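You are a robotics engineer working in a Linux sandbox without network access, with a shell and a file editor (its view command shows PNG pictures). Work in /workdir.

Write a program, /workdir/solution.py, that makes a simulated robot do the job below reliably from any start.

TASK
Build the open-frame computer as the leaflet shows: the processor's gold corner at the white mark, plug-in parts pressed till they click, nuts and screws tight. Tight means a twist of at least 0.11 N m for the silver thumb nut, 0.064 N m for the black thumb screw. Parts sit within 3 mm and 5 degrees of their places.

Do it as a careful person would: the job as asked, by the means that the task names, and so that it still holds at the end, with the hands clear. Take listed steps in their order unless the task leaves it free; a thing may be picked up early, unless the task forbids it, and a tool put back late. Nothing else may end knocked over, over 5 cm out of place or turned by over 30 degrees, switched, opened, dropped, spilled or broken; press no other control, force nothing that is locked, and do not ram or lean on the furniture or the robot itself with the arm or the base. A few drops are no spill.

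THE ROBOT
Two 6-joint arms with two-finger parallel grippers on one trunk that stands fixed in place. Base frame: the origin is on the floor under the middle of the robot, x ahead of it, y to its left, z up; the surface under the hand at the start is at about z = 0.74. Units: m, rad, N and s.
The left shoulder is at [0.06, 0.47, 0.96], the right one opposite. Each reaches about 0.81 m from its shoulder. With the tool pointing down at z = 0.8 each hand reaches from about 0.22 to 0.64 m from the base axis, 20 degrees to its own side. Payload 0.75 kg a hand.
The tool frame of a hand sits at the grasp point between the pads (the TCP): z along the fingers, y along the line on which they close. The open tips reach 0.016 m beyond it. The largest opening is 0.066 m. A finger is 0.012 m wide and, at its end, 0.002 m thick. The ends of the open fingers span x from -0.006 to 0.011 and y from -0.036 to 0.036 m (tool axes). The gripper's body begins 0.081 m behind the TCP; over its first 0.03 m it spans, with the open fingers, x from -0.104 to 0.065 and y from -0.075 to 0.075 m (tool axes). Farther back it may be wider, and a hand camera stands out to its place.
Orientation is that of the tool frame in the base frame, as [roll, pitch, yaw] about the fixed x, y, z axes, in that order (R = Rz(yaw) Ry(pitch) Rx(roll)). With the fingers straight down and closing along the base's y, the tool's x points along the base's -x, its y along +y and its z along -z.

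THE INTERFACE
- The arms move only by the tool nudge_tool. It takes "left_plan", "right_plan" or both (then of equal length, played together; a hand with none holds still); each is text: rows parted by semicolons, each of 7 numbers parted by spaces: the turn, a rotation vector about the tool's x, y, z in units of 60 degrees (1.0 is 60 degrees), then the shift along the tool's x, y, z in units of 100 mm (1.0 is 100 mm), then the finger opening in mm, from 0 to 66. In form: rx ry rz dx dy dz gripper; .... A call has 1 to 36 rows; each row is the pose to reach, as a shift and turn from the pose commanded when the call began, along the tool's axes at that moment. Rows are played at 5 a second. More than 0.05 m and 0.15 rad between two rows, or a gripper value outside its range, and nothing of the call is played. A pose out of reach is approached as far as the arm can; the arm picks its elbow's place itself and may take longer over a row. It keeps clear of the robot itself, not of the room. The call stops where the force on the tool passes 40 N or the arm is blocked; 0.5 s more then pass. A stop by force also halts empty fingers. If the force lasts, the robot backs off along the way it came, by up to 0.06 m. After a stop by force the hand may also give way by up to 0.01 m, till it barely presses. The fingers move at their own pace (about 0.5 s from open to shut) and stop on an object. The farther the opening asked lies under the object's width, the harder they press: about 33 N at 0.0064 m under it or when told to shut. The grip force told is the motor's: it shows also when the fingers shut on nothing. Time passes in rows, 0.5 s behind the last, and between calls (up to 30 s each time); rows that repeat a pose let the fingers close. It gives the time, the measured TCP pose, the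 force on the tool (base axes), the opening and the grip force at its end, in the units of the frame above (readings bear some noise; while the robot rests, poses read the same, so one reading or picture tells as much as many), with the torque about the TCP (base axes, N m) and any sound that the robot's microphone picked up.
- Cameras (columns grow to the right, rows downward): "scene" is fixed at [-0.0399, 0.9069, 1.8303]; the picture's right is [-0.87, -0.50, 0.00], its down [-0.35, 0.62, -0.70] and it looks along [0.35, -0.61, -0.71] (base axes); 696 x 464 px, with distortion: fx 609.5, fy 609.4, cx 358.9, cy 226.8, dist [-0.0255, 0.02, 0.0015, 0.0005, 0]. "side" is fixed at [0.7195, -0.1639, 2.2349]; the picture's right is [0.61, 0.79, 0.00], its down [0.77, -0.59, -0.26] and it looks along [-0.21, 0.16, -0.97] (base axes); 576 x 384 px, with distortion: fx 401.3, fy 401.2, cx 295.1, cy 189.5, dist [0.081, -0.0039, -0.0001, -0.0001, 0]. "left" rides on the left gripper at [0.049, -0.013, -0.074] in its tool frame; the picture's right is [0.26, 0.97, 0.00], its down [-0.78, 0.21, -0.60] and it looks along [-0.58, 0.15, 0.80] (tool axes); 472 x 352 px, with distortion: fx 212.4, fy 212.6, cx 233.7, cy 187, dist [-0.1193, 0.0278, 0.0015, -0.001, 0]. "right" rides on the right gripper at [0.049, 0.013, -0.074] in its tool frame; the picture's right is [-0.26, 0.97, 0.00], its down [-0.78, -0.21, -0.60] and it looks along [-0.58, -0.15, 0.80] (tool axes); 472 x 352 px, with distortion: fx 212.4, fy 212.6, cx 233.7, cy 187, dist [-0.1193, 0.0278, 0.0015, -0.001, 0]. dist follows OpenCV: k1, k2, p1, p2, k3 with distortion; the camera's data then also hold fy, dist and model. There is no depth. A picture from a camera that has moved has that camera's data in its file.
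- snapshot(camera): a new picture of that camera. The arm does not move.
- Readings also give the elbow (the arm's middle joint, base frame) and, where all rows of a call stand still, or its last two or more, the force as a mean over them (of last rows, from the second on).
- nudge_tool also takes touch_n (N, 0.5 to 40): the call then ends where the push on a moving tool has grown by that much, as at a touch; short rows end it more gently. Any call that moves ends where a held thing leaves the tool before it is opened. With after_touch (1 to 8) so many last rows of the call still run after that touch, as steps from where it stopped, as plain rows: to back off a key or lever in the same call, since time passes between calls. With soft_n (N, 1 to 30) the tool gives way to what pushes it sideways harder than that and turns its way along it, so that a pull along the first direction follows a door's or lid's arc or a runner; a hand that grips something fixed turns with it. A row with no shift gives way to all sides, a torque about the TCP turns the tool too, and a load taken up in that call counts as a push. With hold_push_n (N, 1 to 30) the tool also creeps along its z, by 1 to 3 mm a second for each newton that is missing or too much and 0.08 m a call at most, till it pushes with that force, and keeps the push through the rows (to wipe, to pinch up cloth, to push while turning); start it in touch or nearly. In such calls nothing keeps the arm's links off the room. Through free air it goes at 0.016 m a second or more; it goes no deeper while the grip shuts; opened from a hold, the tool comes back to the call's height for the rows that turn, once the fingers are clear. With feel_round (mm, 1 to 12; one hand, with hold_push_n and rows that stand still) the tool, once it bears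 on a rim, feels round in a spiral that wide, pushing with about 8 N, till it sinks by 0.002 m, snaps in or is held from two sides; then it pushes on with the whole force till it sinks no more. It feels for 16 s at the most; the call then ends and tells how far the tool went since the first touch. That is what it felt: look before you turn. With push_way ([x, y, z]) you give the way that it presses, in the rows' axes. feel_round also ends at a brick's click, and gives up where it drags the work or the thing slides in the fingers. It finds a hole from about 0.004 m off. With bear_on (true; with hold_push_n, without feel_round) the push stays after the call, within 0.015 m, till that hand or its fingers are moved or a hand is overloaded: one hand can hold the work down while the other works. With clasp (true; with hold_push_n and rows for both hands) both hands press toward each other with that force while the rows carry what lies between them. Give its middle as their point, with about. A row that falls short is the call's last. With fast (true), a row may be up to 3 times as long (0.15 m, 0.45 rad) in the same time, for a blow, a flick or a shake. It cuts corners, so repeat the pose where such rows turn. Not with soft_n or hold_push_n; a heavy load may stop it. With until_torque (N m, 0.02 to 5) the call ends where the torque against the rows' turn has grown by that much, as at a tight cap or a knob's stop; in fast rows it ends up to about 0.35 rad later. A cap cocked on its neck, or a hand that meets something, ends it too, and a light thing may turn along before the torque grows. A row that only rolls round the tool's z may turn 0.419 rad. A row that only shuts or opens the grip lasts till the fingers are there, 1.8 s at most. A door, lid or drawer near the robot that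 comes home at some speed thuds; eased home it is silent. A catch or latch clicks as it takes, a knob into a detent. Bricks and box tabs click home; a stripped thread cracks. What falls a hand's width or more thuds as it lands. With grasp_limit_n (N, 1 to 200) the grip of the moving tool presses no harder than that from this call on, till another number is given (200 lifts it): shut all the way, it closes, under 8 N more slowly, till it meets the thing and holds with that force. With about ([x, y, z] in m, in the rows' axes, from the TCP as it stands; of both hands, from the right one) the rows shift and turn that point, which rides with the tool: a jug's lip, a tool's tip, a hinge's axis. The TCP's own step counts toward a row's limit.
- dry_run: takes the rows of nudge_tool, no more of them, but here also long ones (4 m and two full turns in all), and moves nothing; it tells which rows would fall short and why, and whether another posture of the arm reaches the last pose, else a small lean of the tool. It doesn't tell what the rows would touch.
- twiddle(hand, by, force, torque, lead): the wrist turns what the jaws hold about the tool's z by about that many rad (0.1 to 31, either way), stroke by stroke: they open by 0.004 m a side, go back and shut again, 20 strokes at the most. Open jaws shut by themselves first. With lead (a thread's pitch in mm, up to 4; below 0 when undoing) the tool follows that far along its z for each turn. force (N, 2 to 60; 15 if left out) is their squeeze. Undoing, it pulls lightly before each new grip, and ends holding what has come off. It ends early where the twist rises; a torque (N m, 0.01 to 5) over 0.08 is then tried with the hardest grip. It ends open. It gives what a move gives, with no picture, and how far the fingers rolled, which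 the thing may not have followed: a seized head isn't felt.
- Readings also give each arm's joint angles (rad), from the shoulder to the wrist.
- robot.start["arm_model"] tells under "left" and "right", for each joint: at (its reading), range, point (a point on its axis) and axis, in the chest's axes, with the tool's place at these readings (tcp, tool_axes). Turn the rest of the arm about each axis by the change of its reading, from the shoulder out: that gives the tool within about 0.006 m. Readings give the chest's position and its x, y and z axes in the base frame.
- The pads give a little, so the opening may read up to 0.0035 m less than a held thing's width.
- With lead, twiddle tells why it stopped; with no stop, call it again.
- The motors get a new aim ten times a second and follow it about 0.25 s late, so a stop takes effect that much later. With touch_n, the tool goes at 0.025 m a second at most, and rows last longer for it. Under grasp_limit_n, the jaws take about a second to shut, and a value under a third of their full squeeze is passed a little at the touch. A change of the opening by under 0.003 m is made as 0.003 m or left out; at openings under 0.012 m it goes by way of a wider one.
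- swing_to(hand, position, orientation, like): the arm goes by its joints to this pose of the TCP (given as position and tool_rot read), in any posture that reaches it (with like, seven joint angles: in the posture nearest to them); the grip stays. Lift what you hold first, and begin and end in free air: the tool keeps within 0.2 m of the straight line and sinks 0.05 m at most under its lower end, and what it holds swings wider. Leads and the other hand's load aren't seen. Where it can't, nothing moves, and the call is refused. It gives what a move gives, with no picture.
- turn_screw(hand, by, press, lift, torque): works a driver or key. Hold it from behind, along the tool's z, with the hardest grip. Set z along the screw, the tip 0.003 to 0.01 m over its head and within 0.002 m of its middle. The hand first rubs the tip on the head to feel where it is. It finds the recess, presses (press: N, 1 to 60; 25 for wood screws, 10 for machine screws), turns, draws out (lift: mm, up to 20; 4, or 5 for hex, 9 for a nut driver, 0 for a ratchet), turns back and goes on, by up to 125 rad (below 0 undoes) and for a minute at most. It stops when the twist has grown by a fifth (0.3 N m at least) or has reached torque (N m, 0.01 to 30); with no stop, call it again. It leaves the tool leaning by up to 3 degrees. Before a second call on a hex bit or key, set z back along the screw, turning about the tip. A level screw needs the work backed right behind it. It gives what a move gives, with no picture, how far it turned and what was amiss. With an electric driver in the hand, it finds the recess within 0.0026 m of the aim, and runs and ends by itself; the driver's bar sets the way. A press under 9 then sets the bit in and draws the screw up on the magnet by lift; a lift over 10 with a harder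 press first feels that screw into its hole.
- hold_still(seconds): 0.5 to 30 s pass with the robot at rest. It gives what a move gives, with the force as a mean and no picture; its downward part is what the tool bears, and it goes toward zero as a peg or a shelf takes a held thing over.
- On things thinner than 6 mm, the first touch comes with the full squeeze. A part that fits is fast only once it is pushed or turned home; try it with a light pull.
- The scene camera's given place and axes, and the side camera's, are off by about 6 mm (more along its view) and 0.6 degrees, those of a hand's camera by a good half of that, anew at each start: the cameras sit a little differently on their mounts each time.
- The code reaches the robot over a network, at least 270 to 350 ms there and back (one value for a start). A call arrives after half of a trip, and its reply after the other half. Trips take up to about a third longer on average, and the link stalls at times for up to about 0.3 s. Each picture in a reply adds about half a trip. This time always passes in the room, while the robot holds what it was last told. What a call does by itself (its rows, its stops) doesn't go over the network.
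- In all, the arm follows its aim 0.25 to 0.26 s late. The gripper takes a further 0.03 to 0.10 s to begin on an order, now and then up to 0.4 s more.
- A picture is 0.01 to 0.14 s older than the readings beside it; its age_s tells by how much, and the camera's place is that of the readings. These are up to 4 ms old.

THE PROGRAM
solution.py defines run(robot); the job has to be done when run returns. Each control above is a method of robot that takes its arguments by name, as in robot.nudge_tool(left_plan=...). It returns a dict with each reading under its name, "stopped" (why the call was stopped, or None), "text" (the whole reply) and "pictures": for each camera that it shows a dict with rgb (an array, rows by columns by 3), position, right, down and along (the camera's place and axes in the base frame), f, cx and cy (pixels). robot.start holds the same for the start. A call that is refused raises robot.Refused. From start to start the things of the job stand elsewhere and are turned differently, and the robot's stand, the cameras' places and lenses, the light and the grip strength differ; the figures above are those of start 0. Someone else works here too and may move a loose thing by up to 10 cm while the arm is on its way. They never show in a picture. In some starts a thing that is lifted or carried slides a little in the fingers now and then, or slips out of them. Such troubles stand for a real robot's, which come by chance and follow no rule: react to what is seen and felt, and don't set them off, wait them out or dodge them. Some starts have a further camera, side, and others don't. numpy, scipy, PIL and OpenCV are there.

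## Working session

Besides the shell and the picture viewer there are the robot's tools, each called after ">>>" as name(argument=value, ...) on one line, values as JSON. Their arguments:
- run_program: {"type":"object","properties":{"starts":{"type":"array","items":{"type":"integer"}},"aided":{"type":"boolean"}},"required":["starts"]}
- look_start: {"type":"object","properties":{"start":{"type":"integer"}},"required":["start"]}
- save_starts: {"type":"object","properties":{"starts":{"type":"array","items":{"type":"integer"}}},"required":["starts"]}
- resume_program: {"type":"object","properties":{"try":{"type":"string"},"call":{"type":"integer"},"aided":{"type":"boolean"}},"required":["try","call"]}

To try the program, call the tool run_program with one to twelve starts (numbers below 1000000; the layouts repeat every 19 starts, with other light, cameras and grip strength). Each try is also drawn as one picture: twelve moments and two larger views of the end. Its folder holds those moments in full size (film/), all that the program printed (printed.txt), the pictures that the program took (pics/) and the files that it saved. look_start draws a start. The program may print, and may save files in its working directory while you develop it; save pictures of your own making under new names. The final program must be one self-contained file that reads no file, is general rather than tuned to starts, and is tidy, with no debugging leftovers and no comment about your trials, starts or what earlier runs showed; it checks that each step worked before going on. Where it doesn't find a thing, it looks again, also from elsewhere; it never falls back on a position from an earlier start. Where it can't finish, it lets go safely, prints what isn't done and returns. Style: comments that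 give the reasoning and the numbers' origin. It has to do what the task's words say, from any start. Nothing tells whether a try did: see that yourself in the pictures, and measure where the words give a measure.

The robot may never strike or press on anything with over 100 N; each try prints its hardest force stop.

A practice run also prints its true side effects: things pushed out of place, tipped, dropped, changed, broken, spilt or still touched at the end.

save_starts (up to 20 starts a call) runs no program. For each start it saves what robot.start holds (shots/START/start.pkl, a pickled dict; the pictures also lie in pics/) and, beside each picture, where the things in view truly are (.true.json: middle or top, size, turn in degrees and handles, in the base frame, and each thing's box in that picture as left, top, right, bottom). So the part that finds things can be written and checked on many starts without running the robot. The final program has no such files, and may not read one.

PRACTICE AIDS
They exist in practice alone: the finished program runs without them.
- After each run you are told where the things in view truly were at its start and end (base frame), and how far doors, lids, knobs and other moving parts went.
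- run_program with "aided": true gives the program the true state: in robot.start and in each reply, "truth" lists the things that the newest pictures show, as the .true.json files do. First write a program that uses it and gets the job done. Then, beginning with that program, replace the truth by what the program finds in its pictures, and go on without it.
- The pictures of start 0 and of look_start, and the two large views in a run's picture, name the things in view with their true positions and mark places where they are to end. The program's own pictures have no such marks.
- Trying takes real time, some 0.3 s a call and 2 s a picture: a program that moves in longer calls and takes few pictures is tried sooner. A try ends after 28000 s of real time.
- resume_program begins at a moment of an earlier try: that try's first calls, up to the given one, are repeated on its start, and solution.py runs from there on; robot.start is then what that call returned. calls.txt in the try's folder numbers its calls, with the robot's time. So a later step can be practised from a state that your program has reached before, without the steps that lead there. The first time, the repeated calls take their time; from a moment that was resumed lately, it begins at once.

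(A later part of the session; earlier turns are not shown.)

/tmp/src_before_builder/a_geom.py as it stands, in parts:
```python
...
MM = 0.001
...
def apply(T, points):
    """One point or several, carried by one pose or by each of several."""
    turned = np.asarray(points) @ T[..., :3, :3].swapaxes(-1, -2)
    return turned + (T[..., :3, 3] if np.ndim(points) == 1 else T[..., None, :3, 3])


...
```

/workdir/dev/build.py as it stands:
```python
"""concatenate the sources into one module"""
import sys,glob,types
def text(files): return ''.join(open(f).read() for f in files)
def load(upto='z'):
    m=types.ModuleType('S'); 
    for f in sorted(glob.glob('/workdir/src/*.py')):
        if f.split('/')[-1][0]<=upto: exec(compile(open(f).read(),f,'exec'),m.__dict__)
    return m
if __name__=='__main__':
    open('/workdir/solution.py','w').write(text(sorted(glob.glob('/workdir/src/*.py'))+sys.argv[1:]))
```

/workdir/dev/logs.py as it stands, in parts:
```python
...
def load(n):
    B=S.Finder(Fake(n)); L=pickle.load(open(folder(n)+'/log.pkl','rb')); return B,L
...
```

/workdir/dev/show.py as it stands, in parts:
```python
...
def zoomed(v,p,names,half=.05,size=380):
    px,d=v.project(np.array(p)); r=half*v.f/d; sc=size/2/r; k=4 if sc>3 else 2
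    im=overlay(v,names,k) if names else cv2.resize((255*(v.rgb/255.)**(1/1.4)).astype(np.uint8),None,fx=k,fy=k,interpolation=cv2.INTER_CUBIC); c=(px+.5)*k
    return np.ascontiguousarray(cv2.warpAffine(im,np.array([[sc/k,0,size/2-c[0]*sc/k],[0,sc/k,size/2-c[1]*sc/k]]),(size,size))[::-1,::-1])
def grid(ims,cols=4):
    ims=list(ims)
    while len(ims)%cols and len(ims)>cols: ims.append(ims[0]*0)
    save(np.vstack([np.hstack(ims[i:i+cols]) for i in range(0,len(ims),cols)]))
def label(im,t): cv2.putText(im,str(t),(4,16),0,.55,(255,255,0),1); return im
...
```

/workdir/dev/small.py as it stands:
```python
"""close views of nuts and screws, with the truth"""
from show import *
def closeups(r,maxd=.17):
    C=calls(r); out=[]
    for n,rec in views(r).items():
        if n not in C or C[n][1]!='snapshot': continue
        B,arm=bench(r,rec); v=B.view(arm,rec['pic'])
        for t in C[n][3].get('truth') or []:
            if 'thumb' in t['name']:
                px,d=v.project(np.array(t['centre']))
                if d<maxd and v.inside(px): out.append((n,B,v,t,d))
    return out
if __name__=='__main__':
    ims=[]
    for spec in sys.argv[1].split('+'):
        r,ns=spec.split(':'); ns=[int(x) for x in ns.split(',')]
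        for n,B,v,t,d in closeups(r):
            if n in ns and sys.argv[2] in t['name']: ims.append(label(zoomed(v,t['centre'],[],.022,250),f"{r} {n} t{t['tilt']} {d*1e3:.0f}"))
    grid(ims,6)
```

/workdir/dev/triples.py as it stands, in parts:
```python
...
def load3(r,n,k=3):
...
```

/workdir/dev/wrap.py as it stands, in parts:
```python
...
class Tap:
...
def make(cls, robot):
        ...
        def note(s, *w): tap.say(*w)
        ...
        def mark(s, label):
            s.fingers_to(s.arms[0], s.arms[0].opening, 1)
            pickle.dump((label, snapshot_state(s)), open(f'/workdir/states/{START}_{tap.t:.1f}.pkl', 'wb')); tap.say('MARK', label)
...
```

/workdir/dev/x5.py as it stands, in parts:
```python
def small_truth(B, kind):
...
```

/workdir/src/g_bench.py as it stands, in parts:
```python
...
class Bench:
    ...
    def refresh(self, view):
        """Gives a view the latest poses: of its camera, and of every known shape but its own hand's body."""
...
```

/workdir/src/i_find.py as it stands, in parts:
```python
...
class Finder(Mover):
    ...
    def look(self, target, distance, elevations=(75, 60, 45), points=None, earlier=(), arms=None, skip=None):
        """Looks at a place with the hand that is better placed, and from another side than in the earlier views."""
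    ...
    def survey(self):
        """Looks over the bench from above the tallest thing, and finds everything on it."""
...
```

```bash
cd /workdir; cat dev/t8.py dev/triples.py dev/dry.py dev/show.py; cat dev/mock.py | head -80; cat env.sh
```

```text
import pickle,numpy as np,sys
known={'18_9':184,'18_8':181,'18_5':96,'17_7':181,'18_19':100}
D=pickle.load(open('/tmp/or_nut.pkl','rb'))
ax=lambda t,a: np.array([np.sin(np.radians(t))*np.cos(np.radians(a)),np.sin(np.radians(t))*np.sin(np.radians(a)),np.cos(np.radians(t))])
for w in ((1,0,0),(0,1,0),(1,0,.2),(1,0,.4),(1,.2,.2),(1,.4,.2),(1,.4,.4),(1,.8,.4),(1,1.5,.4)):
    M=[]
    for r,n,tilt,O in D:
        tr=ax(tilt if tilt>20 else 0,known.get(r,0)); s=np.array([np.einsum('vkg,k->vg',q,w).max(1).mean() for t,a,T,q,_ in O]); d=np.array([ax(t,a)@tr for t,a,*_ in O])
        M.append((s[d>.95].max()-s[(d<.85)&(d>-.85)].max(),s[d>.95].max()-s[d<-.6].max()))
    print(w); print('  axis',' '.join('%3.0f'%(100*m[0]) for m in M)); print('  flip',' '.join('%3.0f'%(100*m[1]) for m in M))
print('  tilt',' '.join('%3.0f'%x[2] for x in D))
"""close triples of nuts and screws from the aided runs"""
from small import *
import re
def triples(kind):
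    out=[]
    for d in sorted(glob.glob('/workdir/runs/018_*')):
        r=os.path.basename(d)[1:].replace('_start','_'); seen=set()
        for l in open(d+'/log.txt'):
            m=re.match(r'(\d+) \d+ small .*\[([-\d. ]+)\] (\S+) (\S+)$',l.strip())
            if not m: continue
            n=int(m[1]); c=np.array(m[2].split(),float)
            if ('nut' in kind)!=(r in('18_5','18_8','18_9','18_19')): continue
            out.append((r,n,c,float(m[4])))
    extra={'nut':[('17_7',26),('17_7',66),('17_7',126),('17_4',40),('17_4',97),('17_4',103),('17_10',73),('17_10',77),('17_1',71),('17_16',58)],'screw':[('17_4',97),('17_4',103),('17_10',73),('17_10',124),('17_0',39),('17_0',45),('17_7',126)]}
    for r,n in extra[kind]:
        ts=[(d,t) for k,B,v,t,d in closeups(r) if k==n and kind in t['name'] and t['centre'][2]<.77]
        if ts: t=min(ts,key=lambda x:x[0])[1]; out.append((r,n,np.array(t['centre']),t['tilt']))
    return out
def load3(r,n,k=3):
    V=views(r); ns=sorted(m for m in V if m<=n)[-k:]
    B,arm=bench(r,V[ns[-1]]); vs=[]
    for nm in('nut 1','nut 2','screw 1','screw 2'):
        if B.things[nm].found and B.things[nm].T[2,3]<.765: B.things[nm].found=False
    for m in ns:
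        B2,a2=bench(r,V[m]); a=B.arms[V[m]['side']=='right']
        for x,y in zip(B.arms,B2.arms): x.q,x.width=y.q,y.width
        B.belief.redefine(a.rest,a2.rest.value*0,a.rest.J*0,S.REST)
        B.link.robot.snapshot=lambda camera:{'pictures':{camera:V[m]['pic']}}
        vs.append(B.glance(a))
    return B,vs
if __name__=='__main__':
    for kind in('nut','screw'): T=triples(kind); pickle.dump(T,open(f'/workdir/dev/tri_{kind}.pkl','wb')); print(kind,len(T))
"""dry.py layouts [steps]: the whole job on an ideal robot without pictures"""
from logs import *
import types, traceback
from mock import Mock
P=pickle.load(open('/workdir/dev/poses.pkl','rb'))
class Ideal(Mock):
    def __init__(s,n): super().__init__(n); s.o['stopped']=None; s.o['text']=''; s.B=None
    def nudge_tool(s,**kw):
        o=dict(super().nudge_tool(**kw))
        for a in s.B.arms:
            q=a.ik(s.cmd[a.side]); T=a.fk(q+a.sag(q)); o[a.side+'_position']=T[:3,3]; o[a.side+'_tool_rot']=S.Rotation.from_matrix(T[:3,:3]).as_euler('xyz')
            o[a.side+'_width']=max(o[a.side+'_width'], s.B.holding.get(a.side,0)); o[a.side+'_contact_force']=o[a.side+'_wrist_torque']=np.zeros(3)
        return o
    def twiddle(s,**kw):
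        o=s.nudge_tool(); o['text']='twist'; return o
class Dry(S.Builder):
    verbose=False
    def __init__(s,n):
        r=Ideal(n); super().__init__(r); r.B=s; s.holding={}; s.floor=S.TABLE; s.clutter=np.zeros(S.MAP.SHAPE,np.float32); s.r=r
        for a in s.arms: r.cmd[a.side]=a.command
        T=truth(n)
        for k,t in s.things.items():
            p=P[n].get(k,T.get(k))
            if p is not None: s.put(t,p,S.spread(1,1))
    def note(s,*w):
        if s.verbose or w[0] in('LEG',): print('  ',round(s.r.o['t']),*[np.round(x,2) if isinstance(x,(float,np.ndarray)) else x for x in w])
    def glance(s,arm,*things):
        s.r.pics+=1; return types.SimpleNamespace(fits=[types.SimpleNamespace(quality=.5,weight=50) for t in things],T=arm.hand@arm.mount.value)
    def confirm(s,*a): pass
    def pick(s,thing,leg): s.w=leg.grip.width; super().pick(thing,leg)
    def fingers_to(s,arm,opening,rows=2):
        s.holding[arm.side]=s.w-.001 if rows==4 else 0; super().fingers_to(arm,opening,rows)
    def find_swing(s,thing,grip,angles): thing.estimate.value=S.inv(grip)
    def feel_in(s,step,wanted): s.slide(s.things[step.name].arm,wanted(step.inside-1))
    def press(s,arm,hand,point,most,clicks): s.link.clicks+=1
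if __name__=='__main__':
    for n in map(int,sys.argv[1].split(',')):
        B=Dry(n); print('== layout',n); B.verbose=len(sys.argv)>3
        for st in S.STEPS:
            if len(sys.argv)>2 and sys.argv[2]!='all' and not any(k in st.name for k in sys.argv[2].split(',')):
                B.put_on(B.things[st.name],B.things[st.base],st.seat,S.spread(1,1)); continue
            t=time.time()
            try: B.install(st)
            except S.Trouble as e:
                print('  TROUBLE',st.name,e)
                for a in B.arms:
                    if a.held: B.detach(a); B.holding[a.side]=0
                B.put_on(B.things[st.name],B.things[st.base],st.seat,S.spread(1,1))
            print('  cpu %.1f'%(time.time()-t),st.name)
        print('sim',round(B.r.o['t']),'calls',B.r.calls,'pics',B.r.pics)
"""show.py RUN n,n,n [names] [half] : pictures of a run with the fitted models"""
from replay import *
from mock import Mock
import os
S=build.load('z'); _c=os.getcwd(); os.chdir('/tmp'); exec(open('/workdir/dev/wrap.py').read(),S.__dict__); os.chdir(_c)
import replay; replay.S=S
def records(f):
    with open(f,'rb') as h:
        while True:
            try: yield pickle.load(h)
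            except EOFError: return
def rundir(r): return r if os.path.isdir(r) else glob.glob(f'/workdir/runs/*{r.split("_")[0]}_start{r.split("_")[1]}')[0]
def views(r): return {v['n']:v for v in records(rundir(r)+'/views.pkl')}
def calls(r): return {c[0]:c for c in records(rundir(r)+'/calls.pkl')}
def bench(r,rec,cls=None):
    B=(cls or getattr(S,'Builder',S.Handler))(Mock(int(rundir(r).split('start')[-1].split('_')[0])%19)); S.restore_state(B,rec['state']); return B,B.arms[rec['side']=='right']
def zoomed(v,p,names,half=.05,size=380):
    px,d=v.project(np.array(p)); r=half*v.f/d; sc=size/2/r; k=4 if sc>3 else 2
    im=overlay(v,names,k) if names else cv2.resize((255*(v.rgb/255.)**(1/1.4)).astype(np.uint8),None,fx=k,fy=k,interpolation=cv2.INTER_CUBIC); c=(px+.5)*k
    return np.ascontiguousarray(cv2.warpAffine(im,np.array([[sc/k,0,size/2-c[0]*sc/k],[0,sc/k,size/2-c[1]*sc/k]]),(size,size))[::-1,::-1])
def grid(ims,cols=4):
    ims=list(ims)
    while len(ims)%cols and len(ims)>cols: ims.append(ims[0]*0)
    save(np.vstack([np.hstack(ims[i:i+cols]) for i in range(0,len(ims),cols)]))
def label(im,t): cv2.putText(im,str(t),(4,16),0,.55,(255,255,0),1); return im
def truths(r,name):
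    for n,c in calls(r).items():
        for t in c[3].get('truth') or []:
            if name in t['name']: yield n,t['centre'],t['yaw'],t['tilt']
if __name__=='__main__':
    ims=[]; names=sys.argv[2].split(','); half=float(sys.argv[3])/1000
    for spec in sys.argv[1].split('+'):
        r,ns=spec.split(':'); V=views(r)
        for n in (min(V,key=lambda k:abs(k-int(x))) for x in ns.split(",")):
            B,arm=bench(r,V[n]); B.link.robot.snapshot=lambda camera:{'pictures':{camera:V[n]['pic']}}
            th=[B.things[k] for k in names]; v=B.refresh(B.glance(arm,*[t for t in th if t.found]))
            nm=[k for k in names if k in v.scene] if len(sys.argv)<5 else []
            ims.append(label(zoomed(v,S.apply(th[0].T,th[0].part.shape.centre),nm,half) if half else np.ascontiguousarray(overlay(v,nm or [arm.side+' fingers'],1)[::-1,::-1][40:-40,40:-40]),f'{r} {n}'))
    grid(ims,4 if half else 3)
from replay import *
class Mock:
    Refused=KeyError
    """ideal kinematic robot"""
    def __init__(s,n):
        s.start=pickle.load(open(f'/workdir/shots/{n}/start.pkl','rb')); s.o=dict(s.start); s.rows=0; s.calls=0; s.pics=0
        s.cmd={k:S.pose(S.Rotation.from_euler('xyz',s.o[k+'_tool_rot']).as_matrix(),s.o[k+'_position']) for k in('left','right')}
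    def nudge_tool(s,**kw):
        for k in('left','right'):
            if k+'_plan' in kw:
                R=np.array([[float(x) for x in r.split()] for r in kw[k+'_plan'].split(';')]); T=S.pose(S.turn(R[:,:3]*np.pi/3),R[:,3:6]/10)
                A=np.concatenate([[np.eye(4)],T]); D=S.inv(A[:-1])@A[1:]
                a,b=np.linalg.norm(D[:,:3,3],axis=1).max(),np.linalg.norm(S.turn_of(D[:,:3,:3]),axis=1).max()
                assert kw.get('fast') or (a<.05 and b<.15) or (b<.419 and not R[:,[0,1,3,4,5]].any()),(a,b)
                s.cmd[k]=s.cmd[k]@T[-1]; s.o=dict(s.o); s.o[k+'_position']=s.cmd[k][:3,3]; s.o[k+'_tool_rot']=S.Rotation.from_matrix(s.cmd[k][:3,:3]).as_euler('xyz'); s.o[k+'_width']=R[-1,6]/1000
                s.rows+=len(R); s.calls+=1; s.o['t']+=len(R)*.2+.85
        return s.o
    def snapshot(s,camera): s.pics+=1; return s.start
export OMP_NUM_THREADS=1 OPENBLAS_NUM_THREADS=1 PYTHONPATH=/workdir/dev:$PYTHONPATH
```

```bash
cd /workdir; . ./env.sh; cat > /tmp/e.py <<'E'
import pickle,numpy as np
D=pickle.load(open('/tmp/or_screw.pkl','rb'))
for w in [(1,0,0),(1,.2,.2),(1,.5,.5),(1,1,1),(1,1,.3)]:
  print(w)
  for r,n,tilt,out in D:
    sc=[(np.einsum('vkg,k->vg',q,np.array(w)).max(1).mean(),t,a) for t,a,T,q,Ts in out]
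    sc.sort(reverse=True); b=sc[0]
    riv=[s for s in sc if s[1]!=b[1] or abs((s[2]-b[2]+180)%360-180)>40][0]
    print('  ',r,n,round(tilt),'best %.2f %d %d'%b,'riv %.2f %d %d'%riv)
E
python3 /tmp/e.py | head -90
```

```text
(1, 0, 0)
   18_15 119 90 best 0.25 90 24 riv 0.24 0 0
   18_15 226 90 best 0.30 0 0 riv 0.30 90 84
   18_15 236 90 best 0.38 90 84 riv 0.36 0 0
   18_15 245 90 best 0.30 0 0 riv 0.30 90 84
   18_17 79 90 best 0.16 90 168 riv 0.12 90 120
   18_17 88 90 best 0.15 90 168 riv 0.13 90 120
   18_17 98 90 best 0.20 90 168 riv 0.12 90 288
   18_17 107 90 best 0.17 90 168 riv 0.13 90 348
   18_23 81 90 best 0.31 90 60 riv 0.28 0 0
   18_23 90 90 best 0.34 90 60 riv 0.33 0 0
   18_23 100 90 best 0.36 90 60 riv 0.32 0 0
   18_23 109 90 best 0.36 90 60 riv 0.32 0 0
   18_6 74 90 best 0.31 90 348 riv 0.31 0 0
   18_6 83 90 best 0.28 90 348 riv 0.25 0 0
   18_6 93 90 best 0.29 90 204 riv 0.29 0 0
   18_6 102 90 best 0.29 90 228 riv 0.28 0 0
   17_4 97 90 best 0.28 90 192 riv 0.21 90 276
   17_4 103 90 best 0.18 90 180 riv 0.16 90 228
   17_10 73 0 best 0.28 0 0 riv 0.23 90 348
   17_10 124 91 best 0.22 90 168 riv 0.21 90 216
   17_0 39 90 best 0.37 90 216 riv 0.28 90 300
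   17_0 45 90 best 0.22 90 312 riv 0.21 90 228
   17_7 126 91 best 0.30 90 144 riv 0.27 90 36
(1, 0.2, 0.2)
   18_15 119 90 best 0.45 90 0 riv 0.41 180 0
   18_15 226 90 best 0.51 180 0 riv 0.48 90 84
   18_15 236 90 best 0.59 90 84 riv 0.51 0 0
   18_15 245 90 best 0.46 90 84 riv 0.46 0 0
   18_17 79 90 best 0.18 90 156 riv 0.03 90 276
   18_17 88 90 best 0.18 90 156 riv 0.03 90 108
   18_17 98 90 best 0.26 90 168 riv 0.07 90 288
   18_17 107 90 best 0.25 90 156 riv 0.10 90 204
   18_23 81 90 best 0.55 180 0 riv 0.53 90 60
   18_23 90 90 best 0.63 180 0 riv 0.63 90 60
   18_23 100 90 best 0.59 90 60 riv 0.57 180 0
   18_23 109 90 best 0.62 90 60 riv 0.61 180 0
   18_6 74 90 best 0.63 90 348 riv 0.39 0 0
   18_6 83 90 best 0.79 90 348 riv 0.51 0 0
   18_6 93 90 best 0.62 90 348 riv 0.44 0 0
   18_6 102 90 best 0.70 90 348 riv 0.51 0 0
   17_4 97 90 best 0.74 180 0 riv 0.65 90 216
   17_4 103 90 best 0.83 90 216 riv 0.51 180 0
   17_10 73 0 best 0.45 0 0 riv 0.42 180 0
   17_10 124 91 best 0.50 90 84 riv 0.49 90 288
   17_0 39 90 best 0.63 90 204 riv 0.58 90 132
   17_0 45 90 best 0.59 90 324 riv 0.47 180 0
   17_7 126 91 best 0.68 90 144 riv 0.51 180 0
(1, 0.5, 0.5)
   18_15 119 90 best 0.88 90 0 riv 0.71 180 0
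   18_15 226 90 best 0.96 180 0 riv 0.79 90 84
   18_15 236 90 best 0.92 90 84 riv 0.75 180 0
   18_15 245 90 best 0.71 90 84 riv 0.69 0 0
   18_17 79 90 best 0.24 90 156 riv -0.01 90 252
   18_17 88 90 best 0.29 90 156 riv -0.04 90 108
   18_17 98 90 best 0.37 90 168 riv 0.06 90 288
   18_17 107 90 best 0.42 90 156 riv 0.11 90 204
   18_23 81 90 best 1.03 180 0 riv 0.93 90 48
   18_23 90 90 best 1.18 180 0 riv 1.06 90 60
   18_23 100 90 best 1.05 180 0 riv 0.96 90 60
   18_23 109 90 best 1.13 180 0 riv 1.03 90 60
   18_6 74 90 best 1.17 90 348 riv 0.62 180 0
   18_6 83 90 best 1.57 90 348 riv 0.92 180 0
   18_6 93 90 best 1.17 90 348 riv 0.71 180 0
   18_6 102 90 best 1.48 90 348 riv 0.92 180 0
   17_4 97 90 best 1.70 180 0 riv 1.45 90 60
   17_4 103 90 best 1.90 90 216 riv 1.16 180 0
   17_10 73 0 best 0.77 180 0 riv 0.72 0 0
   17_10 124 91 best 1.03 90 84 riv 1.01 90 288
   17_0 39 90 best 1.15 90 132 riv 1.08 90 204
   17_0 45 90 best 1.22 90 324 riv 0.95 180 0
   17_7 126 91 best 1.29 90 144 riv 1.05 90 312
(1, 1, 1)
   18_15 119 90 best 1.62 90 0 riv 1.24 180 0
   18_15 226 90 best 1.70 180 0 riv 1.31 90 84
   18_15 236 90 best 1.48 90 84 riv 1.29 180 0
   18_15 245 90 best 1.13 90 84 riv 1.11 180 0
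   18_17 79 90 best 0.36 90 168 riv 0.01 90 120
   18_17 88 90 best 0.46 90 156 riv -0.14 90 108
   18_17 98 90 best 0.56 90 156 riv 0.07 90 204
   18_17 107 90 best 0.70 90 156 riv 0.13 90 204
   18_23 81 90 best 1.83 180 0 riv 1.67 90 48
   18_23 90 90 best 2.09 180 0 riv 1.79 90 60
   18_23 100 90 best 1.85 180 0 riv 1.58 90 60
   18_23 109 90 best 2.00 180 0 riv 1.71 90 60
   18_6 74 90 best 2.08 90 348 riv 1.04 180 0
   18_6 83 90 best 2.88 90 348 riv 1.69 180 0
   18_6 93 90 best 2.09 90 348 riv 1.26 180 0
   18_6 102 90 best 2.78 90 348 riv 1.66 180 0
   17_4 97 90 best 3.30 180 0 riv 2.81 90 60
```

```bash
cd /workdir; . ./env.sh; cat > dev/s1.py <<'E'
from triples import *
T=pickle.load(open('/workdir/dev/tri_screw.pkl','rb')); ims=[]
for k in (0,1,4,8,12,16,17,18,19,20,21,22):
    r,n,c,tilt=T[k]; B,vs=load3(r,n)
    for v in vs: ims.append(label(zoomed(B.refresh(v),c,[],.028,220),f'{r} {n}'))
grid(ims,6)
E
python3 dev/s1.py
```

```text
(no output)
```

View /tmp/a.png

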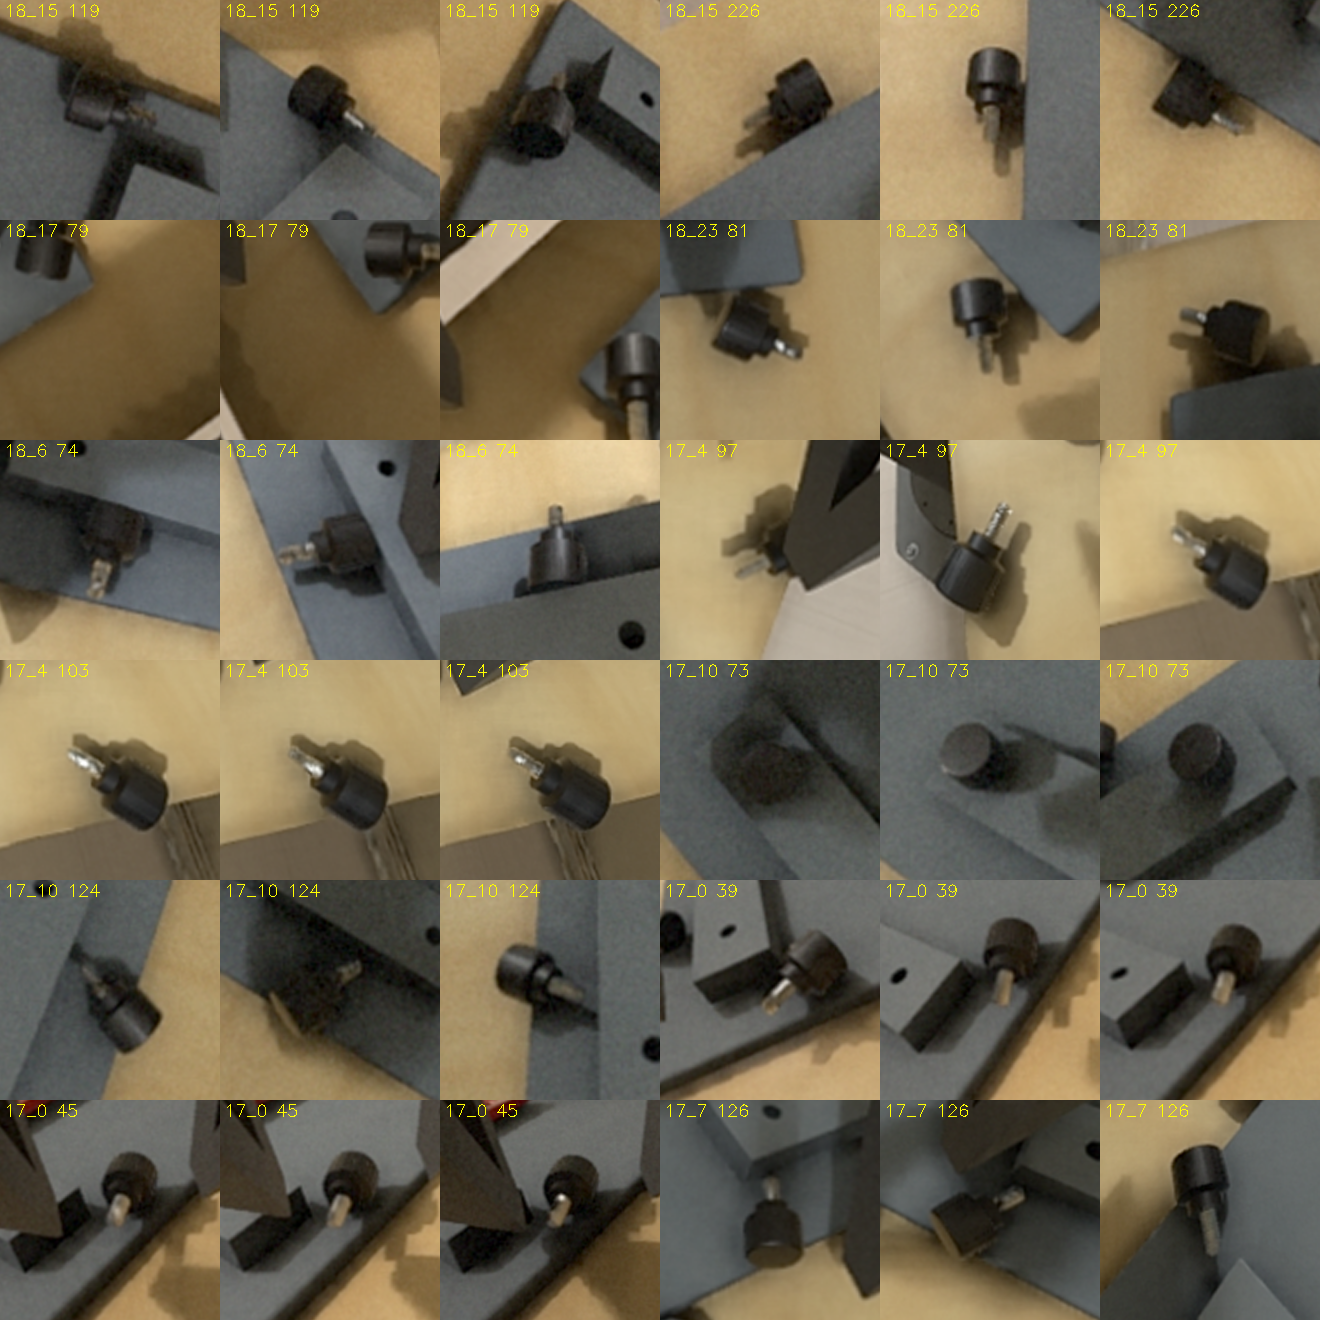

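```bash
cd /workdir; . ./env.sh; df -h /workdir | tail -1; du -sh runs states shots; cat > dev/x6.py <<'E'
def small_all(B):
    out = []
    for kind in ('nut', 'screw'): out += [(kind, t) for t in small_truth(B, kind)]
    return out
def run(robot):
    B = make(Builder, robot)
    try: B.survey()
    except Trouble as e: B.note('FAILED', e); return
    B.mark('surveyed'); tray = B.things['right tray']; right = B.arms[1]
    vs = []
    for x, y in ((-130, -110), (-130, 0), (-130, 110), (-150, 55), (-150, -55)):
        try: vs.append(B.look(apply(tray.T, np.array([x, y, 6]) * MM), 0.19, (80, 65), earlier=vs[-1:], arms=[right])); B.note('SWEEP')
        except Trouble as e: B.note('FAILED', e)
    for k in range(4):
        vs = []
        for n in range(4):
            try:
                kind, t = sorted(small_all(B), key=lambda kt: (kt[0], kt[1]['centre'][1]))[k]; c = np.array(t['centre'])
                vs.append(B.look(c, 0.125, earlier=vs, elevations=(60, 45, 75) if n else (85, 75))); B.note('CLOSE', kind, k, n, c[0] * 1e3, c[1] * 1e3)
            except (Trouble, IndexError) as e: B.note('FAILED', repr(e))
E
python3 dev/build.py dev/wrap.py dev/x6.py; python3 - <<'E'
import json,glob
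for f in glob.glob('/workdir/shots/6/pics/*right*.true.json'):
    for t in json.load(open(f))['things']:
        if 'thumb' in t['name']: print(t)
E
```

```text
/dev/vda        252G  3.9G   78G   5% /
2.2G	runs
24M	states
72M	shots
{'name': 'silver thumb nut', 'centre': [0.27, -0.186, 0.753], 'size': [0.018, 0.017, 0.014], 'yaw': 32.0, 'tilt': 0, 'foot_top_z': [0.746, 0.76], 'box': [210, 53, 221, 65]}
{'name': 'silver thumb nut', 'centre': [0.311, -0.266, 0.753], 'size': [0.018, 0.017, 0.014], 'yaw': -96.0, 'tilt': 0, 'foot_top_z': [0.746, 0.76], 'box': [172, 86, 182, 97]}
{'name': 'black thumb screw', 'centre': [0.305, -0.298, 0.753], 'size': [0.014, 0.014, 0.023], 'yaw': 13.0, 'tilt': 90, 'foot_top_z': [0.746, 0.76], 'box': [153, 83, 164, 98]}
{'name': 'black thumb screw', 'centre': [0.273, -0.342, 0.753], 'size': [0.014, 0.014, 0.023], 'yaw': 166.0, 'tilt': 90, 'foot_top_z': [0.746, 0.76], 'box': [127, 71, 137, 86]}
```

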